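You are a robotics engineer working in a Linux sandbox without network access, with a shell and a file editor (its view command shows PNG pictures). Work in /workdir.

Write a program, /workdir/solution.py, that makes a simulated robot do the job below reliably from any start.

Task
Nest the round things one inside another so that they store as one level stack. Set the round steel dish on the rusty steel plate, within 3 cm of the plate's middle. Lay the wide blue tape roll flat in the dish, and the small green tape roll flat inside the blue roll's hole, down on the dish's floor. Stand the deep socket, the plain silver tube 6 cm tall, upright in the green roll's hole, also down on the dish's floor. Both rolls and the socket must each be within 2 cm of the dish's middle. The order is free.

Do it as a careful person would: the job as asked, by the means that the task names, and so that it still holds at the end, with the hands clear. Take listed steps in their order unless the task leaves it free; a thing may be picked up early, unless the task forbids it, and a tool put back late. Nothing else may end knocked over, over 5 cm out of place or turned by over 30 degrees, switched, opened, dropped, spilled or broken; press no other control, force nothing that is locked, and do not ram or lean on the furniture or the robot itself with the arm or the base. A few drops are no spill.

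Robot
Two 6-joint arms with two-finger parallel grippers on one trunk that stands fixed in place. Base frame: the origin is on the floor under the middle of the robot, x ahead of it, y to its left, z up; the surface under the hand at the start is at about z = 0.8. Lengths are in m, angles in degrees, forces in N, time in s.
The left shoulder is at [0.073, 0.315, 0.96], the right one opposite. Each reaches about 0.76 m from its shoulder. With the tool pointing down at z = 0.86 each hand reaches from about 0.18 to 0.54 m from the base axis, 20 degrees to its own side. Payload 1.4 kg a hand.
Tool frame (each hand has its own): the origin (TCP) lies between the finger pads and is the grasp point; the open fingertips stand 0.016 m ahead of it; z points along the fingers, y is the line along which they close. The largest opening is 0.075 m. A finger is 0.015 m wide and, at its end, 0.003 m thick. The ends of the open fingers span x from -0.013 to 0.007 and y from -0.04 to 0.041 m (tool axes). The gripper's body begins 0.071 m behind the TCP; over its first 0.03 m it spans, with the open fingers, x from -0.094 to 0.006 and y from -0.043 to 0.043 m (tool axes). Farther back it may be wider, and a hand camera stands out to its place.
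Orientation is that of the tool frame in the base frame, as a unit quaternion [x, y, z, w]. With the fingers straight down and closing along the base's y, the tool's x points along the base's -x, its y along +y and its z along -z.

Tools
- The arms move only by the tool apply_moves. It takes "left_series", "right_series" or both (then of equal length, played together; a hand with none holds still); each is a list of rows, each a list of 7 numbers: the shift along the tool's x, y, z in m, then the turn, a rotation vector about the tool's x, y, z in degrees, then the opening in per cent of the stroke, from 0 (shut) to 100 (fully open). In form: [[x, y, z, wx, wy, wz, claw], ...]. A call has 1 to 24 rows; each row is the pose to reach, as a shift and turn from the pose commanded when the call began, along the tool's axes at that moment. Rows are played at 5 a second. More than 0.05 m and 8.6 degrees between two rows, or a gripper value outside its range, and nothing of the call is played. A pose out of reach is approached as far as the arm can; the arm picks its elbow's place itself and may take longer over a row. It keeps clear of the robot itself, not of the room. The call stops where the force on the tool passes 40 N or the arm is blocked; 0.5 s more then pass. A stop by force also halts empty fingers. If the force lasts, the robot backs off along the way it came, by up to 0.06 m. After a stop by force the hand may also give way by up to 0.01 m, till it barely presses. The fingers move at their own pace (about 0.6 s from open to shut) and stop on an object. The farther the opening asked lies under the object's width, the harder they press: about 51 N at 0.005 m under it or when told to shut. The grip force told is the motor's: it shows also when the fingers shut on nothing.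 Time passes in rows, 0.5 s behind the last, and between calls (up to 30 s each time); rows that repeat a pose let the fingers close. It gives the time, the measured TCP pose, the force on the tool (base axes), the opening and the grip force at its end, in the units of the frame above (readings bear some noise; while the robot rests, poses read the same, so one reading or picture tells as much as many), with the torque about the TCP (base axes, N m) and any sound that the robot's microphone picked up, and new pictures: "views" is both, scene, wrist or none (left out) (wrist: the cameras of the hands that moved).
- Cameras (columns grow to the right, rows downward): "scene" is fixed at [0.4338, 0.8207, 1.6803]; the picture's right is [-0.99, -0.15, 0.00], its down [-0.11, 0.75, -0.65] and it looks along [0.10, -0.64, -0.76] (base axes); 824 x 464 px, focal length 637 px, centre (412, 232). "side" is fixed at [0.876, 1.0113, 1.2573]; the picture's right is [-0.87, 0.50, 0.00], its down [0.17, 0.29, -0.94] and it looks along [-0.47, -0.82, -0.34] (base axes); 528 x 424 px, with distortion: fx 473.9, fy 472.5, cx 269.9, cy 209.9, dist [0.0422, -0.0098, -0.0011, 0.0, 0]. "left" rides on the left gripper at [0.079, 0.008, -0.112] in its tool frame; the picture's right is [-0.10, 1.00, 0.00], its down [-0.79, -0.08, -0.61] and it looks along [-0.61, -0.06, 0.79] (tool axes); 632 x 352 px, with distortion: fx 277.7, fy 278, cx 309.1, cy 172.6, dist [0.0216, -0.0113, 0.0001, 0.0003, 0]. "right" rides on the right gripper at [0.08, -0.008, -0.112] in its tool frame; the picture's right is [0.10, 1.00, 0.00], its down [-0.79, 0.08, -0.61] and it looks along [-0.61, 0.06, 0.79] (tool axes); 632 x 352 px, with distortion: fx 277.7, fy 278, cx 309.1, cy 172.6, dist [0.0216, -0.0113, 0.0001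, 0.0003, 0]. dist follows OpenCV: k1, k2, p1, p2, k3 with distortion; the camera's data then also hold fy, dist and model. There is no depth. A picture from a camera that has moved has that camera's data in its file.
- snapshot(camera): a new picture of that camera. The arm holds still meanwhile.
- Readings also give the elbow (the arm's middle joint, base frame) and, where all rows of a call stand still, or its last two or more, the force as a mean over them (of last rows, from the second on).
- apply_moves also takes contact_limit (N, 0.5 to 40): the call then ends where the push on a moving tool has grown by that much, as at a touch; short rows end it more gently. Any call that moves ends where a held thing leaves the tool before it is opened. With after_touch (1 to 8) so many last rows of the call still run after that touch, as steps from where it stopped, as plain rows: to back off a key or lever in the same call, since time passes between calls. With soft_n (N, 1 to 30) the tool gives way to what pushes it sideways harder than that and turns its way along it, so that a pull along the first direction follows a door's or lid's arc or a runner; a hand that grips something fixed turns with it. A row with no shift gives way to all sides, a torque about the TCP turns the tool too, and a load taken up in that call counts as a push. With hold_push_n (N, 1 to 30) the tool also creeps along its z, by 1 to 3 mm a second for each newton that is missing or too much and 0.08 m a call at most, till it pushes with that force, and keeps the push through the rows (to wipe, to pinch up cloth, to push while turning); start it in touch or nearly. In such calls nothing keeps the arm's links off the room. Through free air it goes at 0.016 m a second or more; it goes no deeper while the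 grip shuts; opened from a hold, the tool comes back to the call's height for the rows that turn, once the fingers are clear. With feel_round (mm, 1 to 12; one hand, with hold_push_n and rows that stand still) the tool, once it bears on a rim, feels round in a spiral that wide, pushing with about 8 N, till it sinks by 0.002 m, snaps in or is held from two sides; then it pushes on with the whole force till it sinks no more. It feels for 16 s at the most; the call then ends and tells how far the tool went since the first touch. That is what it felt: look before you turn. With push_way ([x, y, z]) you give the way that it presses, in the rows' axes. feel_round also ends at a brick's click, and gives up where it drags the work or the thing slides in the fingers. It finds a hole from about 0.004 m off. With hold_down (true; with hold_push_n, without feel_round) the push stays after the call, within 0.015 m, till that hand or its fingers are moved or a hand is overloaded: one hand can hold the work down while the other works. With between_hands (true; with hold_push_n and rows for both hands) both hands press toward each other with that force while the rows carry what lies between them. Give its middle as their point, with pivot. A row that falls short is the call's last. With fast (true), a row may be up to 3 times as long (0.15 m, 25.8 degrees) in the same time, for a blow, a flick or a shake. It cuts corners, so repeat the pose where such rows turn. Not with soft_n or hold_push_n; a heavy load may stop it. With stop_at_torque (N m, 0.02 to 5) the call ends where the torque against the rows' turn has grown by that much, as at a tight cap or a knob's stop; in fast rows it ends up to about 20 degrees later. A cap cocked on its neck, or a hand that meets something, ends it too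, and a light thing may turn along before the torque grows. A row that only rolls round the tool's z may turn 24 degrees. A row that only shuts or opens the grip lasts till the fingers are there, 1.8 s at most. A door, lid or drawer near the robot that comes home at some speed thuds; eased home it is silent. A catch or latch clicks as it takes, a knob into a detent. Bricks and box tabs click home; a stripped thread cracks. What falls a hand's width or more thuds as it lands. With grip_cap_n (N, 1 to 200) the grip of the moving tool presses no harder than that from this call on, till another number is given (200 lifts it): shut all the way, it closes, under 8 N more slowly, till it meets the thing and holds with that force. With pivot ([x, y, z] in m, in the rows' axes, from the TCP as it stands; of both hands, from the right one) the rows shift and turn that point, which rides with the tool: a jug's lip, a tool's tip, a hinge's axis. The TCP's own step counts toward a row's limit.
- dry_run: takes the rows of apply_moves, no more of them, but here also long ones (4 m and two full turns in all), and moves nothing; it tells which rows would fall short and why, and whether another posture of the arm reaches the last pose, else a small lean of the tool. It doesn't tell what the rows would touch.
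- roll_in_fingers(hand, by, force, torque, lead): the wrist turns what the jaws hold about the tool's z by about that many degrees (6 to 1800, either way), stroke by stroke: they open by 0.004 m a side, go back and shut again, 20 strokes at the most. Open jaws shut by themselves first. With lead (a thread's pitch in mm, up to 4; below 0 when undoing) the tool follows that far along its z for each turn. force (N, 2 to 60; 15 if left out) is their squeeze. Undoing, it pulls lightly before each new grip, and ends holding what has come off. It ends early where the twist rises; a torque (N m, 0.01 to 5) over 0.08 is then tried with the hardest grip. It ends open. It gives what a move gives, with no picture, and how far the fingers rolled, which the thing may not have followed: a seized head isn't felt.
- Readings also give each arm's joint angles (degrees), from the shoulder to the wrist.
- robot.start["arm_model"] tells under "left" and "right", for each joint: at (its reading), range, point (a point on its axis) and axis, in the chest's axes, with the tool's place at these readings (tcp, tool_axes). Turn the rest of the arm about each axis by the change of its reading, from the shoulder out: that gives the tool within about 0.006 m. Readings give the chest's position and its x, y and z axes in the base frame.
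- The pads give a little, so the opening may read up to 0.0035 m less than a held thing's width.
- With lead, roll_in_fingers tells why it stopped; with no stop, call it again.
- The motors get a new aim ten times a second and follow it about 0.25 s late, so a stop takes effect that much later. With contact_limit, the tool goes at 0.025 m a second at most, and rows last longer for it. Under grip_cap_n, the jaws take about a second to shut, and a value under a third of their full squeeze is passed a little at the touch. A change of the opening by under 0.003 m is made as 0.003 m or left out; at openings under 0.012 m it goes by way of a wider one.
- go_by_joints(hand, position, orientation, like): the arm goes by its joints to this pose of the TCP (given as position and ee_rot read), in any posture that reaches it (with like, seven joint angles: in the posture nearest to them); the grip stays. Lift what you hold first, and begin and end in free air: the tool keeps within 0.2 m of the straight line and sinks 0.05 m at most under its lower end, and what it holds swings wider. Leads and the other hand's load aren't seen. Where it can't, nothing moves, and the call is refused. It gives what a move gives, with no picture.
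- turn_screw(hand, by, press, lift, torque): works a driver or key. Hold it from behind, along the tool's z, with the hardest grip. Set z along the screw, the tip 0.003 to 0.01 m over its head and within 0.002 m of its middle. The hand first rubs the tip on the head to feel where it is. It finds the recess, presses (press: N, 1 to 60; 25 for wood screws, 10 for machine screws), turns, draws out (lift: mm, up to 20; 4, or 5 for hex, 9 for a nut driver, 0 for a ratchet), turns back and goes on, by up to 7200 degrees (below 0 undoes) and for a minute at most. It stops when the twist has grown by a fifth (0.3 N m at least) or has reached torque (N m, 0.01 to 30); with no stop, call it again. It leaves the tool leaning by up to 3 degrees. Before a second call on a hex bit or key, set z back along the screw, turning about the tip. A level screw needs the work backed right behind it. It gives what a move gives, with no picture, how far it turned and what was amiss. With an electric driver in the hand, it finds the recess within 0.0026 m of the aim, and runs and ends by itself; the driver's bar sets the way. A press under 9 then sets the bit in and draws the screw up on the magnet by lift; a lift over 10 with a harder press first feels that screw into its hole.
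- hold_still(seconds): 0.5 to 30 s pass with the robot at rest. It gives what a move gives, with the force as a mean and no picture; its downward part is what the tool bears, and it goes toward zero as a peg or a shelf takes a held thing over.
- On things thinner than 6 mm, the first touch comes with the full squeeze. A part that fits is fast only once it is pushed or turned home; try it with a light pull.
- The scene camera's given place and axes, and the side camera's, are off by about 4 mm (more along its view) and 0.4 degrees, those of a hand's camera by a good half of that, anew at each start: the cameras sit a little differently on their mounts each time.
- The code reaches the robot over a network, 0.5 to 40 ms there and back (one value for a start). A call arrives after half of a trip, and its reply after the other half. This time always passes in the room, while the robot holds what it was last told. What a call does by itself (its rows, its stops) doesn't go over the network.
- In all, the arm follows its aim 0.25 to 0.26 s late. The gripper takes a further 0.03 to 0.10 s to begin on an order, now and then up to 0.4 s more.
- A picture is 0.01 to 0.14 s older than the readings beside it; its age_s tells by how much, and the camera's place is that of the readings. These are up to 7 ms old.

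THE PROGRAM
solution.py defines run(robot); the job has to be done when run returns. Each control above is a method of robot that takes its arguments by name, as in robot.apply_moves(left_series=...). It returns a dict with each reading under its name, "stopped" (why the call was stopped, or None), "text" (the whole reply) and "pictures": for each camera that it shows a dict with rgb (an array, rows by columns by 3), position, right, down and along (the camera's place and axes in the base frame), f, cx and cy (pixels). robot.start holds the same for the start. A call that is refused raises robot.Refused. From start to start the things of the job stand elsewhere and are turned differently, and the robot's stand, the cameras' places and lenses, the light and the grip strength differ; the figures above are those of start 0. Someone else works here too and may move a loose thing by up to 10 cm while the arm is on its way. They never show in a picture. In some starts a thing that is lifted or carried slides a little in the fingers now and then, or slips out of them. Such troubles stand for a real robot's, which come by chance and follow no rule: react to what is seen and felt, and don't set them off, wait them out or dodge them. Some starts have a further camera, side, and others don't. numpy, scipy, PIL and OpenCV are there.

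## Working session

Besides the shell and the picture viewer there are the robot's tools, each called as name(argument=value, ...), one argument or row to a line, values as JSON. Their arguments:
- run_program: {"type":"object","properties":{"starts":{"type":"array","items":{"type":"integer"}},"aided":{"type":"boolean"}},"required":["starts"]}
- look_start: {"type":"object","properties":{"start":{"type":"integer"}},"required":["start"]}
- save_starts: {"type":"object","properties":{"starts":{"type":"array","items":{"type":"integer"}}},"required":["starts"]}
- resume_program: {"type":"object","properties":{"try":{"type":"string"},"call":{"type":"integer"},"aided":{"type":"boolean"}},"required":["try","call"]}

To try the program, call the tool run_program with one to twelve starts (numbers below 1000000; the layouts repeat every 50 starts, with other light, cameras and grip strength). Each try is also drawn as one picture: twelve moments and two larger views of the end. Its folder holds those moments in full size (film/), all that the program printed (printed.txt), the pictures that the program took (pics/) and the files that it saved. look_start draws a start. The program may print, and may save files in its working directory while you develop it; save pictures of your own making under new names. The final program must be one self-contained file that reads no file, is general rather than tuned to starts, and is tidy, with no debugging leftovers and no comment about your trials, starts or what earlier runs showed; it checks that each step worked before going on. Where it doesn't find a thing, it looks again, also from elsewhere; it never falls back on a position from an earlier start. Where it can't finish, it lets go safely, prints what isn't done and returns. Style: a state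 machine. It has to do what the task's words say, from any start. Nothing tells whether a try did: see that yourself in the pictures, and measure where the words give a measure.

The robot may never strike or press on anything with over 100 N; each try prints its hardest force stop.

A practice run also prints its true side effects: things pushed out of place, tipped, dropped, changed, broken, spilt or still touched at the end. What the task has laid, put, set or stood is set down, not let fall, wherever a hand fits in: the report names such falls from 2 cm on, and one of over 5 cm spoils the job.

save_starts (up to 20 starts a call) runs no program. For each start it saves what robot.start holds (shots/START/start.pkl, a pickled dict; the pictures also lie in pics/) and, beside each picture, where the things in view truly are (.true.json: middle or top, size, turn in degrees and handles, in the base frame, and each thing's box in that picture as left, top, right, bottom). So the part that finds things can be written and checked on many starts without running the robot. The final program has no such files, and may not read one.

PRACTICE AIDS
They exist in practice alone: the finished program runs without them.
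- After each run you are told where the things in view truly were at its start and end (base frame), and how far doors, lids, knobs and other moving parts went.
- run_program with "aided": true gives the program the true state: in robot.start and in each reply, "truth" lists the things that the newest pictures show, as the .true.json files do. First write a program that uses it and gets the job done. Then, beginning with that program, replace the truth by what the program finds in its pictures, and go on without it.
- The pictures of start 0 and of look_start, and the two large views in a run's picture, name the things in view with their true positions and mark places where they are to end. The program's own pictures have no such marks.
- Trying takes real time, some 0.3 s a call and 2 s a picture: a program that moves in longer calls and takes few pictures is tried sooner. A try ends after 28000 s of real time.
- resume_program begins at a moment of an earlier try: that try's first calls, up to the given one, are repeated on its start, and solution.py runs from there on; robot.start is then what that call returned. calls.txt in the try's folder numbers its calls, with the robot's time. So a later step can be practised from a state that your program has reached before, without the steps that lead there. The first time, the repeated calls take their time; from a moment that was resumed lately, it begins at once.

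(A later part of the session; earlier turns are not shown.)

```bash
cd /workdir && cat src/a_geo.py src/b_vision.py
```

```text
"""Nests a steel dish, two tape rolls and a deep socket on a rusty plate.

Each hand first calibrates its pose readings against the grain of the table.
A state machine then takes one thing at a time through find, grasp, place and
check, in the order dish, green roll, blue roll, socket. Things are measured by
fitting their outlines to the pictures, on the table as well as in the fingers.

Poses are 4 x 4 matrices in the base frame, lengths are in metres and angles in
degrees. The origin of a thing is the middle of its underside.
"""
import itertools
from dataclasses import dataclass, replace
from enum import Enum, auto

import cv2
import numpy as np
from scipy.spatial.transform import Rotation

TABLE = 0.8
UP = np.array([0.0, 0.0, 1.0])


# ---------------------------------------------------------------- poses

def shift(x, y=None, z=None):
    offset = np.asarray(x) if y is None else np.stack(np.broadcast_arrays(x, y, z), -1)
    pose = np.tile(np.eye(4), offset.shape[:-1] + (1, 1))
    pose[..., :3, 3] = offset
    return pose


def turn(axis, degrees):
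    c, s = np.cos(np.radians(degrees)), np.sin(np.radians(degrees))
    i, j = {"x": (1, 2), "y": (2, 0), "z": (0, 1)}[axis]
    pose = np.tile(np.eye(4), np.shape(degrees) + (1, 1))
    pose[..., i, i], pose[..., i, j], pose[..., j, i], pose[..., j, j] = c, -s, s, c
    return pose


def inverse(pose):
    return np.linalg.inv(pose)


def carry(pose, points):
    """Points moved by a pose, or by each pose of a stack."""
    offset = pose[:3, 3] if pose.ndim == 2 else pose[..., None, :3, 3]
    return np.asarray(points) @ np.swapaxes(pose[..., :3, :3], -1, -2) + offset


def nudge(step, about=np.zeros(3)):
    """The motion by step (a shift and a rotation vector) about a point."""
    pose = shift(about + step[:3])
    pose[:3, :3] = Rotation.from_rotvec(step[3:], degrees=True).as_matrix()
    return pose @ shift(-about)


def difference(pose, origin):
    """The step that takes origin to pose, in base axes."""
    rotation = Rotation.from_matrix(pose[:3, :3] @ origin[:3, :3].T)
    return np.r_[pose[:3, 3] - origin[:3, 3], rotation.as_rotvec(degrees=True)]


def raised(pose, height):
    return shift(0, 0, height) @ pose


def aimed(heading, tilt, roll=0.0):
    """A tool's orientation: fingers down, then tilted forward along the heading."""
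    return turn("z", heading) @ turn("y", 180 - tilt) @ turn("z", roll)


def slope(pose):
    return np.degrees(np.arccos(min(1.0, abs(pose[2, 2]))))


def apart(a, b):
    return np.linalg.norm(a[:2, 3] - b[:2, 3])


def unit(vectors):
    return vectors / (np.linalg.norm(vectors, axis=-1, keepdims=True) + 1e-12)


def grid(*axes):
    """All combinations of some values, as one flat array for each axis."""
    return [axis.ravel() for axis in np.meshgrid(*axes)]


# ---------------------------------------------------------------- shapes

@dataclass
class Edge:
    """Points on an outline, with its direction and the way out of the thing."""
    points: np.ndarray
    along: np.ndarray
    outward: np.ndarray
    channel: str
    weight: float    # low for an edge that is often not to be seen


def circle(radius, z, channel, count, sense=1, keep=None, weight=1.0):
    angles = np.linspace(0, 2 * np.pi, count, endpoint=False)
    radial = np.c_[np.cos(angles), np.sin(angles), np.zeros(count)]
    if keep:
        radial = radial[keep(radial)]
    return Edge(radial * radius + z * UP, np.cross(UP, radial), sense * radial, channel, weight)


def line(start, end, outward, channel, count, weight=1.0):
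    start, end = np.asarray(start, float), np.asarray(end, float)
    points = start + np.linspace(0.06, 0.94, count)[:, None] * (end - start)
    return Edge(points, np.tile(unit(end - start), (count, 1)), np.tile(outward, (count, 1)), channel, weight)


def clip_rays(points, eye, axis, low, high):
    """The span of each ray from a point (0) to the eye (1) that lies in a slab."""
    run = eye[axis] - points[..., axis]
    run = np.where(np.abs(run) < 1e-9, 1e-9, run)
    a, b = (low - points[..., axis]) / run, (high - points[..., axis]) / run
    return np.maximum(np.minimum(a, b), 0), np.minimum(np.maximum(a, b), 1)


@dataclass(frozen=True)
class Round:
    """An upright tube."""
    name: str
    outer: float
    inner: float
    height: float

    @property
    def reach(self):
        return self.outer + 0.02

    def distance(self, points):
        gaps = np.stack([np.hypot(points[..., 0], points[..., 1]) - self.outer,
                         np.abs(points[..., 2] - self.height / 2) - self.height / 2])
        return np.linalg.norm(np.maximum(gaps, 0), axis=0) + np.minimum(gaps.max(0), 0)

    def hides(self, points, eye, grow):
        first, last = clip_rays(points, eye, 2, -grow, self.height + grow)
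        start, run = points[..., :2], eye[:2] - points[..., :2]
        nearest = np.clip(-(start * run).sum(-1) / ((run * run).sum(-1) + 1e-12), first, last)
        least, *ends = (np.linalg.norm(start + t[..., None] * run, axis=-1) for t in (nearest, first, last))
        return (first < last) & (least < self.outer + grow) & (np.maximum(*ends) > self.inner - grow)

    def skin(self):
        return np.vstack([circle(self.outer, z, "", 16).points for z in (0, self.height)])


@dataclass(frozen=True)
class Roll(Round):
    core: float
    colour: str

    def outline(self, eye):
        face = self.height if eye[2] > self.height / 2 else 0.0
        return [circle(self.core, face, self.colour, 56, sense=-1),
                circle(self.outer, face, self.colour, 72, keep=lambda n: n @ eye < self.outer),
                circle(self.outer, self.height - face, self.colour, 36, keep=lambda n: n @ eye > 1.1 * self.outer)]


@dataclass(frozen=True)
class Dish(Round):
    floor: float
    floor_radius: float

    def hides(self, points, eye, grow):
        base = Round("", (self.outer + self.floor_radius) / 2, -1.0, self.floor - 0.004)
        return super().hides(points, eye, grow) | base.hides(points, eye, grow)

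    def outline(self, eye):
        return [circle(self.outer - 0.0006, self.height, "any", 96),
                circle(self.floor_radius, self.floor, "any", 48, weight=0.3)]


class Socket(Round):
    """Its flanks mirror what lies behind them; its bright end round the dark bore is what shows."""

    def outline(self, eye):
        end = self.height if eye[2] > self.height / 2 else 0.0
        edges = [circle(self.outer, end, "any", 32),
                 circle(self.outer, self.height - end, "any", 24, keep=lambda n: n @ eye > self.outer, weight=0.5)]
        if abs(eye[2] - end) > 0.3 * np.linalg.norm(eye[:2]):
            edges.append(circle(self.inner, end, "dark", 32))
        spread = np.arccos(min(1.0, self.outer / np.linalg.norm(eye[:2])))
        for angle in np.arctan2(eye[1], eye[0]) + np.array([-spread, spread]):
            radial = np.array([np.cos(angle), np.sin(angle), 0])
            edges.append(line(radial * self.outer, radial * self.outer + self.height * UP, radial, "any", 20, 0.3))
        return edges


@dataclass(frozen=True)
class Block:
    name: str
    length: float
    width: float
    height: float

    @property
    def reach(self):
        return np.hypot(self.length, self.width) / 2

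    def bounds(self):
        return np.array([[-self.length, -self.width, 0], [self.length, self.width, 2 * self.height]]) / 2

    def distance(self, points):
        low, high = self.bounds()
        gaps = np.maximum(low - points, points - high)
        return np.linalg.norm(np.maximum(gaps, 0), axis=-1) + np.minimum(gaps.max(-1), 0)

    def hides(self, points, eye, grow):
        low, high = self.bounds()
        spans = np.array([clip_rays(points, eye, k, low[k] - grow, high[k] + grow) for k in range(3)])
        return spans[:, 0].max(0) < spans[:, 1].min(0)

    def outline(self, eye):
        corners = np.array([[1, 1, 0], [-1, 1, 0], [-1, -1, 0], [1, -1, 0]]) * (self.bounds()[1] - 0.0006)
        edges = []
        for a, b in zip(corners, np.roll(corners, -1, axis=0)):
            outward = unit(a + b)
            level = 0 if (eye - a) @ outward > 0 else self.height
            edges.append(line(a + level * UP, b + level * UP, outward, "any", 28))
        return edges


PLATE = Block("rusty plate", 0.17, 0.11, 0.012)
DISH = Dish("steel dish", 0.075, 0.072, 0.042, floor=0.014, floor_radius=0.063)
BLUE = Roll("blue roll", 0.056, 0.038, 0.025, core=0.041, colour="blue")
GREEN = Roll("green roll", 0.031, 0.0175, 0.019, core=0.0205, colour="green")
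SOCKET = Socket("socket", 0.0125, 0.0095, 0.06)
CARTON = Block("cardboard box", 0.38, 0.315, 0.21)
CLUTTER = Block("tall things in the box", 0.25, 0.315, 0.36)
PLANK = Block("plank", 0.21, 0.9, 0.04)
BENCH = Block("bench", 1.0, 3.0, TABLE)
STAND = Block("robot's stand", 0.4, 1.0, 0.93)
PAIL = Round("red pail", 0.155, 0.0, 0.37)


class Fingers:
    """The gripper's fingers at an opening, in the tool frame."""
    height = 0.0

    def __init__(self, width):
        self.width = width

    def edges(self, side):
        """The outer and the inner edge of a finger as its camera sees them, tip first."""
        thickness = np.array([0.0034, 0.0053, 0.0073, 0.0127, 0.0236])
        outer = np.c_[[0.0057] * 5, side * (self.width / 2 + thickness), [0.0132, 0.0027, -0.0093, -0.0233, -0.0493]]
        inner = np.c_[[-0.0076, -0.0145, -0.0256, -0.0394], [side * (self.width / 2 + 0.0005)] * 4,
                      [0.0137, 0.0067, -0.0093, -0.0313]]
        return outer, inner

    def outline(self, eye):
        return [line(a, b, [0, side * sense, 0], "dark", 10) for side in (-1, 1)
                for edge, sense in zip(self.edges(side), (1, -1)) for a, b in zip(edge, edge[1:])]

    def hides(self, points, eye, grow):
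        return np.zeros(len(points), bool)

    def balls(self):
        """Rows of x, y, z and a radius that stand for the whole hand, with a margin where it is bulky."""
        rows = [(0.089, 0, -0.12, 0.022), (0.05, 0, -0.122, 0.016), (-0.106, 0, -0.175, 0.05),
                (-0.044, 0, -0.12, 0.04), (-0.044, 0, -0.167, 0.045)]
        for side in (-1, 1):
            outer, inner = self.edges(side)
            rows += [(0.006, side * (self.width / 2 + 0.003), 0.016, 0)]
            rows += [(*point, 0) for point in np.vstack([outer, inner])]
            rows += [(x, side * (self.width / 2 + 0.024), -0.068, 0.02) for x in (-0.008, -0.044, -0.08)]
        return np.array(rows)


# ---------------------------------------------------------------- pictures

class View:
    """A picture, its camera and the pixels that the hand leaves free."""

    def __init__(self, picture, correction=np.eye(4)):
        self.picture = picture
        pose = shift(picture["position"])
        pose[:3, :3] = Rotation.from_matrix(np.c_[picture["right"], picture["down"], picture["along"]]).as_matrix()
        self.pose = correction @ pose
        self.rgb = cv2.GaussianBlur(picture["rgb"].astype(np.float32), (0, 0), 0.7)
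        self.free = np.zeros(self.rgb.shape[:2], np.float32)
        self.free[3:-3, 3:-3] = 1
        self.channels = {}

    @property
    def eye(self):
        return self.pose[:3, 3]

    def project(self, points):
        local = (points - self.eye) @ self.pose[:3, :3]
        x, y = np.moveaxis(np.clip(local[..., :2] / np.maximum(local[..., 2:], 1e-4), -1.6, 1.6), -1, 0)
        k1, k2, p1, p2, k3 = self.picture.get("dist", np.zeros(5))
        r2 = np.minimum(x * x + y * y, 2.5)
        gain = 1 + r2 * (k1 + r2 * (k2 + r2 * k3))
        x, y = x * gain + 2 * p1 * x * y + p2 * (r2 + 2 * x * x), y * gain + 2 * p2 * x * y + p1 * (r2 + 2 * y * y)
        f, fy = self.picture["f"], self.picture.get("fy", self.picture["f"])
        pixels = np.stack([f * x + self.picture["cx"], fy * y + self.picture["cy"]], -1)
        return np.where(local[..., 2:] > 0.01, pixels, -100.0)

    def mask_hand(self, tool, width):
        parts = [np.array([[0.007, y, z] for y in (-0.08, 0.08) for z in (-0.06, -0.1)])]
        for side in (-1, 1):
            outer, inner = Fingers(width).edges(side)
            parts += [np.vstack([outer[k:k + 2], inner[k:k + 2]]) for k in range(4)]
            parts.append(np.vstack([outer[4], inner[3], outer[4] - 0.015 * UP, [-0.09, side * width / 2, -0.06]]))
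        hand = np.zeros(self.free.shape, np.uint8)
        for part in parts:
            cv2.fillConvexPoly(hand, cv2.convexHull(self.project(carry(tool, part)).astype(np.int32)), 1)
        self.free[cv2.dilate(hand, np.ones((9, 9), np.uint8)) > 0] = 0

    def channel(self, name):
        if name not in self.channels:
            r, g, b = np.moveaxis(self.rgb, -1, 0)
            total = r + g + b + 40
            self.channels[name] = {
                "blue": lambda: (b - r) / 60,
                "green": lambda: (g - r) / 30,
                "dim": lambda: -0.5 * np.log(total),
                "dark": lambda: -3 * total / cv2.GaussianBlur(total, (0, 0), 6),
                "any": lambda: np.dstack([-self.channel("dark") / 1.5, 8 * (r - b) / total]),
                "is blue": lambda: np.clip(10 * (b - np.maximum(r, g)) / total - 0.4, 0, 1),
                "is green": lambda: np.clip(12 * (g - np.maximum(r, b)) / total - 0.1, 0, 1),
                "is red": lambda: np.clip(6 * (r - 2 * g + b) / total - 0.9, 0, 1),
                "is rust": lambda: np.clip(14 * (r - 2 * g + b) / total - 0.7, 0, 1),
                "is grey": lambda: np.clip(1 - 5 * np.abs(r - b) / total, 0, 1),
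            }[name]()
        return self.channels[name]

    def sample(self, image, pixels):
        grid = pixels.astype(np.float32).reshape(len(pixels), -1, 2)
        values = cv2.remap(image, grid, None, cv2.INTER_LINEAR)
        return values.reshape(pixels.shape[:-1] + image.shape[2:])

    def sees(self, points, solids, grow=0.002):
        if not len(points):
            return np.zeros(0, bool)
        visible = self.sample(self.free, self.project(points)) > 0.99
        for shape, pose in solids:
            back = inverse(pose)
            visible &= ~shape.hides(carry(back, points), carry(back, self.eye), grow)
        return visible


class Plan:
    """A view redrawn as seen from straight above, for things at one height."""

    def __init__(self, view, area, z, step, solids):
        (x0, x1), (y0, y1) = area
        x, y = np.meshgrid(np.arange(x0, x1, step), np.arange(y0, y1, step))
        self.view, self.step = view, step
        self.points = np.dstack([x, y, np.full_like(x, z)])
        self.pixels = view.project(self.points)
        self.seen = (view.sees(self.points, solids) & (view.eye[2] > z + 0.02)).astype(np.float32)

    def image(self, channel):
        return self.view.sample(self.view.channel(channel), self.pixels)

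    def offsets(self, reach):
        ticks = self.step * np.arange(-int(reach / self.step), int(reach / self.step) + 1)
        return np.meshgrid(ticks, ticks)

    def mean(self, image, stencil, least=0.35):
        """The mean under the stencil at each place; low where too little of it is seen."""
        def total(values):
            return cv2.filter2D(values.astype(np.float32), -1, kernel, borderType=cv2.BORDER_CONSTANT)
        kernel = (stencil / np.abs(stencil).sum()).astype(np.float32)
        summed = total(image * self.seen)
        kernel = np.abs(kernel)
        return summed / np.maximum(total(self.seen), least)

    def ring(self, channel, inner, outer):
        radius = np.hypot(*self.offsets(outer))
        return self.mean(self.image(channel), (radius >= inner) & (radius <= outer))

    def edge(self, normals, stencil):
        """How well edges with these normals (as angles) lie under the stencil."""
        image = cv2.GaussianBlur(self.image("any"), (0, 0), 1)
        gx, gy = (cv2.Sobel(image, -1, *order, scale=0.125) for order in ((1, 0), (0, 1)))
        power = (gx * gx + gy * gy).sum(-1) + 0.01
        straight, slanted = (gx * gx - gy * gy).sum(-1) / power, 2 * (gx * gy).sum(-1) / power
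        parts = ((straight, stencil * np.cos(2 * normals)), (slanted, stencil * np.sin(2 * normals)))
        return sum(self.mean(image, part, 0.6) * np.abs(part).sum() for image, part in parts) / stencil.sum()

    def round_edge(self, radius):
        x, y = self.offsets(radius + 2 * self.step)
        return self.edge(np.arctan2(y, x), np.abs(np.hypot(x, y) - radius) < self.step)

    def oblong(self, length, width, heading):
        """Stencils of an oblong: its inside, its border, the border's normals and its surroundings."""
        x, y = self.offsets(np.hypot(length, width) / 2 + 0.015)
        angle = np.radians(heading)
        u = np.abs(x * np.cos(angle) + y * np.sin(angle)) - length / 2
        v = np.abs(y * np.cos(angle) - x * np.sin(angle)) - width / 2
        gap = np.maximum(u, v)
        return gap < 0, np.abs(gap) < self.step, angle + (v > u) * np.pi / 2, (gap > 0.003) & (gap < 0.015)

    def peaks(self, score, least, count=2):
        score = score.copy()
        for _ in range(count):
            index = np.unravel_index(score.argmax(), score.shape)
            if score[index] < least:
                return
            yield float(score[index]), index
            score[np.linalg.norm(self.points - self.points[index], axis=-1) < 0.03] = -1


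# ---------------------------------------------------------------- fitting outlines

RESTING = np.diag([0.03, 0.03, 0.002, 0.8, 0.8, 10])
SEATED = np.diag([0.004, 0.004, 0.0007, 0.5, 0.5, 5])
LOOSE = np.diag([0.008, 0.008, 0.008, 10, 10, 5])


@dataclass
class Fit:
    pose: np.ndarray
    share: float    # of the visible outline that lies on edges of the picture
    shown: float    # of the outline that is visible


def find_edges(view, pixels, normals, channel, span):
    """The offset along each normal to the best edge, and whether there is one."""
    steps = np.arange(-span - 1, span + 1.1, 0.5)
    across = normals[:, ::-1] * [1, -1]
    spots = pixels[:, None] + steps[:, None] * normals[:, None]
    profile = sum(view.sample(view.channel(channel), spots + k * across[:, None]) for k in (-1.2, 0, 1.2)) / 3
    drop = profile[:, :-2] - profile[:, 2:]
    strength = np.linalg.norm(drop, axis=-1) if drop.ndim == 3 else drop
    left, middle, right = strength[:, :-2], strength[:, 1:-1], strength[:, 2:]
    valid = (middle >= left) & (middle > right) & (middle > 0.1)
    valid &= view.sample(view.free, spots[:, 2:-2]) > 0.99
    if channel in ("blue", "green"):
        valid &= view.sample(view.channel("is " + channel), spots[:, 2:-2] - 2.5 * normals[:, None]) > 0.1
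    merit = valid * np.sqrt(np.abs(middle)) * np.exp(-0.5 * (steps[2:-2] / (0.8 * span)) ** 2)
    best = np.arange(len(pixels)), merit.argmax(1)
    fine = 0.25 * (right - left)[best] / np.maximum((2 * middle - left - right)[best], 1e-6)
    return steps[2:-2][best[1]] + np.clip(fine, -0.25, 0.25), valid[best]


def refine(slopes, offsets, state, scales):
    """The change of a state (in units of its spread) that best explains offsets with outliers among them."""
    change = np.zeros(len(state))
    for scale in scales:
        weight = 0.5 / (1 + ((offsets - slopes @ change) / scale) ** 2) ** 2
        change = np.linalg.solve(slopes.T @ (slopes * weight[:, None]) + np.eye(len(state)),
                                 slopes.T @ (weight * offsets) - state)
    return change


def fit(shape, guess, view, solids, spread, spans=(12, 8, 5, 3, 3, 2), about=None, start=np.zeros(6)):
    """Moves a shape from the guess, by about spread at most, till its outline matches the view."""
    middle = carry(guess, [0, 0, shape.height / 2]) if about is None else about
    state, share, shown = start.copy(), 0.0, 0.0
    for span in spans:
        pose = nudge(spread @ state, middle) @ guess
        probes = np.array([nudge(spread @ (state + delta), middle) @ guess for delta in 1e-3 * np.eye(6)])
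        slopes, offsets, matched, visible, total = [np.zeros((0, 6))], [np.zeros(0)], 0, 0, 0
        for edge in shape.outline(carry(inverse(pose), view.eye)):
            points = carry(pose, edge.points)
            keep = view.sees(points, solids) & view.sees(points, [(shape, pose)], -0.001)
            visible, total = visible + edge.weight * keep.sum(), total + edge.weight * len(keep)
            if keep.any():
                local = edge.points[keep]
                pixels, ahead, outside = (view.project(carry(pose, local + 1e-4 * way))
                                          for way in (0, edge.along[keep], edge.outward[keep]))
                normals = unit(ahead - pixels)[:, ::-1] * [1, -1]
                normals *= np.where(((outside - pixels) * normals).sum(1) < 0, -1, 1)[:, None]
                offset, found = find_edges(view, pixels, normals, edge.channel, span)
                moved = ((view.project(carry(probes, local)) - pixels) * normals).sum(-1)
                slopes.append(1e3 * moved.T[found])
                offsets.append(offset[found])
                matched += edge.weight * (np.abs(offset[found]) < 1.3).sum()
        slopes, offsets = np.vstack(slopes), np.concatenate(offsets)
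        share, shown = matched / max(visible, 16), visible / total
        state += refine(slopes, offsets, state, span * np.array([0.7, 0.5, 0.35, 0.35]))
    return Fit(nudge(spread @ state, middle) @ guess, share, shown)


def fit_widely(shape, guess, view, solids, spread, about=None):
    """The best of fits that begin all round the guess."""
    best = fit(shape, guess, view, solids, spread, about=about)
    for start in np.random.default_rng(0).normal(size=(14, 6)):
        if best.share < 0.85:
            found = fit(shape, guess, view, solids, spread, (16, 12, 9, 7, 5, 3, 3, 2), about, start)
            best = max(best, found, key=lambda entry: entry.share * entry.shown ** 0.3)
    return best


# ---------------------------------------------------------------- searching

def propose(shape, view, area, base, solids):
    """Likely poses, with their scores, of a shape that rests level at the height base."""
    step = 0.001 if shape is SOCKET else 0.002
    plan = Plan(view, area, base + shape.height, step, solids)
    if not plan.seen.any():
        return []
    headings = np.zeros(plan.seen.shape)
    if shape is PLATE:
        scores, dull = [], plan.image("dim") + plan.image("is grey")
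        for heading in range(0, 180, 6):
            inside, border, normals, around = plan.oblong(PLATE.length, PLATE.width, heading)
            scores.append(plan.edge(normals, border) + plan.mean(dull, inside, 0.01) - plan.mean(dull, around, 0.01))
        rust = plan.ring("is rust", 0, 0.04)
        score, headings = np.minimum(3 * rust, 1) * np.max(scores, 0), 6 * np.argmax(scores, 0)
    elif shape is DISH:
        grey = plan.ring("is grey", 0, 0.068) - plan.ring("is grey", 0.078, 0.092)
        score = plan.round_edge(DISH.outer - 0.001) + grey
    elif shape is SOCKET:
        score = (plan.round_edge(SOCKET.outer) + plan.round_edge(SOCKET.inner)) * plan.ring("is grey", 0, 0.012)
    else:
        colour = "is " + shape.colour
        score = plan.ring(colour, shape.core, shape.outer) - plan.ring(colour, 0, shape.inner)
    return [(value, shift(*plan.points[index][:2], base) @ turn("z", headings[index]))
            for value, index in plan.peaks(score, 0.3)]


def find_carton(views):
    """The pose of the cardboard box, from its light rim round a dark inside."""
    area = (0.3, 1.3), (-0.6, 0.5)
    plans = [Plan(view, area, TABLE + CARTON.height, 0.003, []) for view in views]
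    best = 0.0, None
    for heading in range(-12, 13, 3):
        score = 0
        for plan in plans:
            _, rim, normals, _ = plan.oblong(CARTON.length - 0.006, CARTON.width - 0.006, heading)
            _, within, _, _ = plan.oblong(CARTON.length - 0.03, CARTON.width - 0.03, heading)
            lit = 2 * plan.image("dim") + plan.image("is grey")
            size = (len(rim) - len(within)) // 2
            contrast = np.pad(within, size) / within.sum() - rim / rim.sum()
            score = score + plan.edge(normals, rim) + plan.mean(lit - np.median(lit[plan.seen > 0]), contrast, 0.6)
        for value, index in plans[0].peaks(score, best[0], 1):
            best = value, shift(*plans[0].points[index][:2], TABLE) @ turn("z", heading)
    return best[1]


def find_pail(views, solids):
    """The pose of the red pail, from red just inside its silhouette and none just outside."""
    x, y = np.meshgrid(np.arange(0.4, 1.0, 0.008), np.arange(-0.8, 0.8, 0.008))
    feet = np.c_[x.ravel(), y.ravel(), np.full(x.size, TABLE)]
    feet = feet[np.min([shape.distance(carry(inverse(pose), feet)) for shape, pose in solids], 0) > 0.12]
    score = np.zeros(len(feet))
    for view in views:
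        toward = (view.eye - feet) * [1, 1, 0]
        heading = np.arctan2(toward[:, 1], toward[:, 0])
        flank = np.arccos(np.minimum(0.135 / np.linalg.norm(toward, axis=1), 1))
        for height, part in [(0, part) for part in np.linspace(-0.8, 0.8, 13)] + list(itertools.product(
                np.linspace(0.02, 0.34, 9), (-1, 1))):
            radial = np.c_[np.cos(heading + part * flank), np.sin(heading + part * flank), 0 * flank]
            for gap in (0.008, 0.02):
                inside, outside = (feet + height * UP + (0.125 + 0.06 * height + way) * radial for way in (-gap, gap))
                red = [view.sample(view.channel("is red"), view.project(points)) for points in (inside, outside)]
                score += view.sees(inside, solids) * view.sees(outside, solids) * (red[0] - red[1])
    return shift(feet[score.argmax()])


# ---------------------------------------------------------------- the grain of the bench

def grain(view, solids):
    """Marks in the wood: their places on the bench, as this view has them, and their descriptors."""
    x, y, _ = view.eye + view.pose[:3, 2] * min(0.3, (view.eye[2] - TABLE) / max(0.1, -view.pose[2, 2]))
    plan = Plan(view, ((x - 0.3, x + 0.25), (y - 0.3, y + 0.3)), TABLE, 0.0008, [])
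    image = cv2.createCLAHE(3, (8, 8)).apply(view.sample(view.picture["rgb"][..., 1].copy(), plan.pixels))
    marks, descriptors = cv2.SIFT_create(2500, contrastThreshold=0.01, edgeThreshold=15).detectAndCompute(
        image, plan.seen.astype(np.uint8))
    if len(marks) < 12:
        return np.zeros((0, 3)), None
    places = plan.points[0, 0] + plan.step * np.array([(*mark.pt, 0) for mark in marks])
    clear = view.sees(places, solids, 0.02)
    return places[clear], descriptors[clear]


def match(first, second):
    """The places that two views give to a sample of the marks that both show."""
    (here, words), (there, others) = first, second
    if min(len(here), len(there)) >= 12:
        pairs = np.array([(here[best.queryIdx], there[best.trainIdx])
                          for best, rival in cv2.BFMatcher().knnMatch(words, others, 2)
                          if best.distance < 0.8 * rival.distance]).reshape(-1, 2, 3)
        pairs = pairs[np.linalg.norm(pairs[:, 0] - pairs[:, 1], axis=1) < 0.05]
        if len(pairs) >= 12:
            _, agree = cv2.findHomography(pairs[:, 0, :2].copy(), pairs[:, 1, :2].copy(), cv2.RANSAC, 0.0012)
            if agree is not None and agree.sum() >= 12:
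                return np.random.default_rng(0).permutation(pairs[agree[:, 0] > 0])[:16]
    return np.zeros((0, 2, 3))
```

```bash
cd /workdir && cat src/c_arm.py src/d_plan.py
```

```text
# ---------------------------------------------------------------- the arms

LOWEST = np.array([-148, -88, 2, -88, 2, -118])
HIGHEST = np.array([173, 118, 175, 88, 178, 118])
HOME = np.array([0, 26.8, 93.2, 59.7, 90, 0])            # the posture in which the tool's place reads true
FRICTION = np.array([0.2, 0.75, 0.6, 0.4, 0.35, 0.3])    # by which each joint trails its aim
DROOP = np.array([0, 0.3, 0, 0.5, 0, 0])                 # of each joint, with its link held out level
PLAY = 0.12                                              # of each joint, from one move to the next
ERROR_SPREAD = np.array([0.35, 0.25, 0.25, 2.5, 2, 2.5] + [0.001] * 3 + [0.25] * 3)
STROKE = 0.075
CAMERA = np.array([0.08, 0.0, -0.112])


class Setback(Exception):
    """A step that did not go as planned."""


class Linkage:
    """The kinematics of one arm and the errors of its readings. All of it works on stacks."""

    def __init__(self, side):
        self.sign = 1 if side == "right" else -1
        self.base = np.array([0.06, -0.3 * self.sign, 0.96])
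        self.mount = np.eye(4)    # the fingers' place as the camera sees it
        self.assume(np.zeros(12))

    def assume(self, errors):
        """Takes on the joints' offsets and the shift and turn of the hand."""
        self.bias, self.wrist = errors[:6], nudge(errors[6:])
        self.origin = shift(self.forward(HOME)[:3, 3] - self.forward(HOME + self.offsets(HOME))[:3, 3])

    def offsets(self, joints):
        return self.bias + DROOP * np.sin(np.radians(np.cumsum(joints * [0, 1, 1, 1, 0, 0], -1)))

    def frames(self, joints):
        q = np.moveaxis(joints, -1, 0)
        return list(itertools.accumulate([
            shift(self.base) @ turn("z", self.sign * q[0]),
            shift(0.02, 0, 0) @ turn("y", q[1]),
            shift(0, 0, 0.264) @ turn("y", q[2]),
            shift(-0.06, 0, 0.245) @ turn("y", q[3]),
            shift(0, 0, 0.0738) @ turn("x", self.sign * (q[4] - 90)),
            turn("z", self.sign * q[5]) @ shift(0.0438, 0, 0.1667)], np.matmul))

    def forward(self, joints):
        return self.frames(joints)[-1]

    def backward(self, poses):
        """The joints at which poses are read; the elbow is straight where they are out of reach."""
        x, y, z = np.moveaxis((poses @ shift(-0.0438, 0, -0.1667))[..., :3, 3] - self.base, -1, 0)
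        heading = np.arctan2(y, x)
        axes = turn("z", -np.degrees(heading)) @ poses
        pitch = np.arctan2(axes[..., 0, 2], axes[..., 2, 2]) % (2 * np.pi)
        yaw = np.arcsin(np.clip(-axes[..., 1, 2], -1, 1))
        roll = np.arctan2(axes[..., 1, 0], axes[..., 1, 1])
        out, up = np.hypot(x, y) - 0.02 - 0.0738 * np.sin(pitch), z - 0.0738 * np.cos(pitch)
        upper, lower = 0.264, np.hypot(0.245, 0.06)
        bend = np.arccos(np.clip((out ** 2 + up ** 2 - upper ** 2 - lower ** 2) / (2 * upper * lower), -1, 1))
        shoulder = np.arctan2(out, up) - np.arctan2(lower * np.sin(bend), upper + lower * np.cos(bend))
        elbow = bend + np.arctan2(0.06, 0.245)
        return np.degrees(np.stack([self.sign * heading, shoulder, elbow, pitch - shoulder - elbow,
                                    np.pi / 2 + self.sign * yaw, self.sign * roll], -1))

    def tool_at(self, joints):
        return self.origin @ self.forward(joints + self.offsets(joints)) @ self.wrist

    def joints_for(self, tools):
        joints = self.backward(inverse(self.origin) @ tools @ inverse(self.wrist))
        return joints - self.offsets(joints)

    def correction(self, joints, play=0.0):
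        """The motion that takes the camera from where it is read to where it is."""
        return self.tool_at(joints + play) @ inverse(self.forward(joints) @ self.mount)

    def heading(self, point):
        return np.degrees(np.arctan2(point[1] - self.base[1], point[0] - self.base[0]))

    @staticmethod
    def strain(joints):
        """The cost of a posture: infinite at the joints' limits and with the elbow straight."""
        room = np.minimum(np.minimum(joints - LOWEST, HIGHEST - joints).min(-1), (joints[..., 2] - 18) / 2)
        cost = ((joints[..., 4] - 90) / 35) ** 2 + (joints[..., 5] / 80) ** 2 + 12 / np.maximum(room, 1)
        return np.where(room > 3, cost, np.inf)

    def calibrate(self, postures, eyes, matches):
        """Finds the errors with which all views agree on the places of marks on the bench."""
        which = np.vstack([np.tile(key, (len(pairs), 1)) for key, pairs in matches.items()])
        rays = np.vstack(list(matches.values())) - eyes[which]
        spread = 0.003 * np.linalg.norm(rays, axis=-1).mean(1, keepdims=True)
        undo = inverse(self.correction(postures))

        def gaps(state):
            self.assume(state[:12] * ERROR_SPREAD)
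            moves = self.correction(postures, PLAY * state[12:].reshape(-1, 6)) @ undo
            eye = carry(moves, eyes[:, None])[which, 0]
            ray = (moves[which, :3, :3] @ rays[..., None])[..., 0]
            spots = eye + ray * (TABLE - eye[..., 2:]) / ray[..., 2:]
            return ((spots[:, 0, :2] - spots[:, 1, :2]) / spread).ravel()

        state = np.zeros(12 + postures.size)
        for scale in (60, 20, 8, 4, 3):
            offsets = gaps(state)
            slopes = np.array([(offsets - gaps(state + delta)) * 1e3 for delta in 1e-3 * np.eye(len(state))]).T
            state += refine(slopes, offsets, state, (scale, scale))
        self.assume(state[:12] * ERROR_SPREAD)


class Arm(Linkage):
    """An arm on the robot. It leads each joint by its friction and learns the sag under a load."""

    def __init__(self, robot, side):
        super().__init__(side)
        self.robot, self.side = robot, side
        self.read(robot.start)
        self.aim = self.joints
        self.sag = np.zeros(6)
        self.opening = self.width
        self.load = None    # the held shape and its pose in the tool frame

    def read(self, reply):
        self.width = reply[self.side + "_width"]
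        joints = np.delete(np.array(reply[self.side + "_joint angles"], float), 2)
        places = self.forward(joints + np.vstack([np.zeros(6), 0.1 * np.eye(6)]))[:, :3, 3]
        slopes = (places[1:] - places[0]).T / 0.1
        miss = reply[self.side + "_position"] - places[0]
        self.joints = joints + slopes.T @ np.linalg.solve(slopes @ slopes.T + 1e-6 * np.eye(3), miss)

    @property
    def tool(self):
        return self.tool_at(self.joints)

    def held(self):
        return [(self.load[0], self.tool @ self.load[1])] if self.load else []

    def picture(self):
        return self.robot.snapshot(camera=self.side)["pictures"][self.side]

    def view(self, picture=None, joints=None):
        """The corrected view of the hand's camera: a new one, or that of an earlier picture."""
        if picture is None:
            picture, joints = self.picture(), self.joints
        view = View(picture, self.correction(joints))
        view.mask_hand(self.tool_at(joints), self.width)
        return view

    def find_fingers(self, pictures):
        """Measures where the fingers stand before the camera, from pictures with different backgrounds."""
        mean = np.mean([picture["rgb"] for picture in pictures], axis=0)
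        view = View(dict(pictures[-1], rgb=mean), inverse(self.forward(self.joints)))
        found = fit(Fingers(self.width), np.eye(4), view, [], np.diag([0.002] * 3 + [0.2] * 3), (16, 12, 8, 5, 3, 2))
        if found.share > 0.5:
            self.mount = found.pose

    def balls(self, joints, opening):
        """The centres and radii of balls that stand for the hand, its load and the links."""
        rows = Fingers(opening).balls()
        if self.load:
            skin = carry(self.load[1], self.load[0].skin())
            rows = np.vstack([rows, np.c_[skin, np.zeros(len(skin))]])
        elbow, wrist = (frame[..., None, :3, 3] for frame in self.frames(joints)[2:4])
        forearm = elbow + np.linspace(0, 1, 5)[:, None] * (wrist - elbow)
        return np.concatenate([carry(self.tool_at(joints), rows[:, :3]), forearm], -2), np.r_[rows[:, 3], [0.055] * 5]

    def clearance(self, joints, solids, opening=None):
        centres, radii = self.balls(joints, self.opening if opening is None else opening)
        return np.min([(shape.distance(carry(inverse(pose), centres)) - radii).min(-1) for shape, pose in solids], 0)

    def play(self, aims):
        moves = inverse(self.forward(self.aim)) @ self.forward(np.array(aims))
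        turns = Rotation.from_matrix(moves[:, :3, :3]).as_rotvec(degrees=True)
        rows = np.c_[moves[:, :3, 3], turns, np.full(len(moves), np.clip(100 * self.opening / STROKE, 0, 100))]
        reply = self.robot.apply_moves(**{self.side + "_series": rows.tolist()})
        self.read(reply)
        self.aim = aims[-1]
        if reply["stopped"]:
            self.aim = self.joints
            raise Setback(f"the {self.side} arm stopped: {reply['stopped']}")

    def anchor(self):
        """Gives the arm an absolute aim where it stands, so that the relative rows start from a known pose."""
        pose = self.forward(self.joints)
        reply = self.robot.go_by_joints(hand=self.side, position=pose[:3, 3].tolist(),
                                        orientation=Rotation.from_matrix(pose[:3, :3]).as_quat().tolist(),
                                        like=np.insert(self.joints, 2, 0).tolist())
        self.aim, self.sag = self.joints, np.zeros(6)
        self.read(reply)

    def grip(self, opening):
        self.opening = opening
        self.play([self.aim] * 3)

    def relax(self):
        """Aims at where the arm stands, so that it does not spring when the fingers open."""
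        self.sag = np.zeros(6)
        self.play([(self.aim + self.joints) / 2, self.joints, self.joints])

    def follow(self, postures, step=0.03, free=True):
        """Goes through postures, easing in and out. In free air it learns the sag from where it ends."""
        corners = np.vstack([self.joints, postures])
        path = np.vstack([np.linspace(a, b, 8, endpoint=False) for a, b in zip(corners, corners[1:])] + [corners[-1]])
        places = self.forward(path)[:, :3, 3]
        turned = np.diff(np.c_[path[:, 0], path[:, 1:4].sum(1), path[:, 4:]], axis=0)
        rows = np.maximum(np.linalg.norm(np.diff(places, axis=0), axis=1) / step, np.linalg.norm(turned, axis=1) / 5)
        rows = np.r_[0, np.cumsum(rows + 1e-9)]
        calls = int(np.ceil(1.5 * rows[-1] / 22))
        for call in range(calls):
            time = np.linspace(0, 1, int(np.ceil(1.5 * rows[-1] / calls)) + 2)[1:]
            marks = (call + time * time * (3 - 2 * time)) * rows[-1] / calls
            goals = np.array([np.interp(marks, rows, column) for column in path.T]).T
            aims, last, way, lead = [], self.joints, np.zeros(6), self.aim - self.joints
            for goal in [*goals, goals[-1]]:
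                moving = np.abs(goal - last) > np.where(way == np.sign(goal - last), 0, 0.15)
                way, last = np.where(moving, np.sign(goal - last), way), np.where(moving, goal, last)
                earlier, lead = lead, np.where(way != 0, self.sag + FRICTION * way, lead)
                aims.append(last + (earlier + lead) / 2)
            self.play(aims)
            if np.abs(last - self.joints).max() > 7:
                raise Setback(f"the {self.side} arm is held back")
            if free:
                self.sag = np.clip(self.sag + 0.6 * (way != 0) * (last - self.joints), -3, 3)

    def miss(self, tool, weights=(1, 1, 1)):
        return np.linalg.norm((self.tool[:3, 3] - tool[:3, 3]) * weights)

    def glide(self, tool, step=0.012, free=True):
        """Takes the tool along a straight line."""
        start = self.tool
        way = difference(tool, start)
        postures = self.joints_for(np.array([nudge(way * part, start[:3, 3]) @ start for part in (0.25, 0.5, 0.75, 1)]))
        self.follow(np.clip(postures, LOWEST + [1, 1, 15, 1, 1, 1], HIGHEST - 1), step, free)

    def settle(self, tool, within=0.0015, weights=(1, 1, 0.5)):
        for _ in range(5):
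            if self.miss(tool, weights) > within:
                self.glide(tool)

    def travel(self, goal, solids):
        """Goes to a posture by the shortest clear way, lifted and drawn in as far as that takes."""
        ends = np.array([self.joints, goal])
        tools = self.tool_at(ends)
        inward = unit((self.base - tools[:, :3, 3]) * [1, 1, 0])
        least = np.minimum(self.clearance(ends, solids) - 0.004, 0.015)
        routes = [(0.0, ends)]
        for level, *pulls in itertools.product(tools[:, 2, 3].min() + np.array([0, 0.02, 0.04, 0.07, 0.11, 0.16, 0.22, 0.3]),
                                               *[(0, 0.05, 0.1, 0.17, 0.25)] * 2):
            steps = inward * np.array(pulls)[:, None] + np.maximum(level - tools[:, 2:3, 3], 0) * UP
            vias = np.clip(self.joints_for(shift(steps) @ tools), LOWEST + 4, HIGHEST - 4)
            if (vias[:, 2] > 22).all() and (np.abs(vias[:, 0] - ends[:, 0]) < 25).all():
                routes.append((np.linalg.norm(steps * [1, 1, 2], axis=1).sum() + 0.01, np.vstack([ends[0], vias, goal])))
        for _, route in sorted(routes, key=lambda entry: entry[0]):
            path = np.vstack([np.linspace(a, b, 2 + int(np.abs(b - a).max() / 1.5)) for a, b in zip(route, route[1:])])
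            beyond = np.linalg.norm(self.tool_at(path)[:, None, :3, 3] - tools[:, :3, 3], axis=-1)
            if (self.clearance(path, solids) > np.minimum((least + 0.1 * beyond).min(1), 0.015)).all():
                return self.follow(route[1:], 0.022 if self.load else 0.03)
        raise Setback(f"no clear way for the {self.side} arm")


# ---------------------------------------------------------------- ways to hold things

HOVER = 0.045
PAD = np.array([-0.003, 0.0, 0.007])    # the middle of a finger's pad, in the tool frame


@dataclass
class Grasp:
    tool: np.ndarray    # in the thing's frame
    width: float        # of what the fingers close on
    opening: float      # on the way in
    release: float      # on letting go
    cost: float
    exit: np.ndarray    # from the grasp to the pose above it, in base axes


def pinch(point, tilt, lean=0.0):
    return shift(point) @ turn("x", lean) @ aimed(0, tilt) @ shift(-PAD)


def edgewise(tool, way):
    """The part of a way along which the fingers can pass what is between them."""
    return way - tool[:3, 1] * (tool[:3, 1] @ way)


def grasps(shape):
    """The dish and the blue roll are taken by their wall, the others across their width."""
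    tilts = range(5, 51, 5)
    if shape is DISH:
        ways = [(pinch((0, side * 0.07, 0.032), tilt, -side * 16), 0.002, 0.032, 0.016, tilt)
                for tilt in tilts for side in (-1, 1)]
    elif shape is BLUE:
        ways = [(pinch((0, side * 0.047, 0.02), tilt), 0.018, 0.04, 0.023, tilt) for tilt in tilts for side in (-1, 1)]
    elif shape is GREEN:
        ways = [(pinch((0, 0, 0.0135 + 0.00007 * tilt), tilt), 0.062, STROKE, STROKE, tilt) for tilt in tilts[:8]]
    else:
        ways = [(pinch((0, 0, 0.038), tilt), 0.025, 0.05, 0.04, tilt) for tilt in range(15, 66, 5)]
    return [Grasp(*way, ((tilt - 10) / 20) ** 2, HOVER * UP) for *way, tilt in ways]


def rim_grasps(socket):
    """Nearly level grasps of the end of the socket that stands out over the box's rim."""
    ways = []
    for tilt in range(58, 91, 4):
        tip = 0.016 * np.cos(np.radians(tilt)) + 0.006 * np.sin(np.radians(tilt))
        tool = shift(0, 0, TABLE + CARTON.height + 0.003 - socket[2, 3] + tip) @ aimed(0, tilt) @ shift(0, 0, -0.007)
        ways.append(Grasp(tool, 0.025, 0.044, 0.044, ((tilt - 66) / 12) ** 2, np.array([-0.02, 0, 0.06])))
    return ways


def cheapest(arm, tools, way, solids, opening, tries=8):
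    """The cost and index of the best of some tool poses that is clear, as is the pose way from it."""
    joints = arm.joints_for(np.stack([tools, shift(way) @ tools], 1))
    costs = arm.strain(joints).max(1)
    order = [k for k in np.argsort(costs)[:tries] if np.isfinite(costs[k])]
    if not order:
        return np.inf, None
    room = arm.clearance(joints[order], solids, opening).min(1)
    costs = np.where(room > 0.001, costs[order] + 0.02 / (np.abs(room) + 0.004), np.inf)
    return costs.min(), order[costs.argmin()]


def best_turn(arm, pose, grasp, way, solids):
    """The cost of the best turn about a thing's axis at which a grasp can be had, and that turn."""
    turns = turn("z", np.arange(0, 360, 5))
    cost, index = cheapest(arm, pose @ turns @ grasp.tool, way, solids, grasp.opening, 14)
    return cost, turns[index or 0]


def viewpoints(point, orientation, distance):
    """Tool poses from which the camera has a point in the part of its picture before the fingers."""
    sight = np.array([-np.sin(np.radians(27)), 0, np.cos(np.radians(27))])
    return shift(point) @ orientation @ shift(-CAMERA - np.multiply.outer(distance, sight))
```

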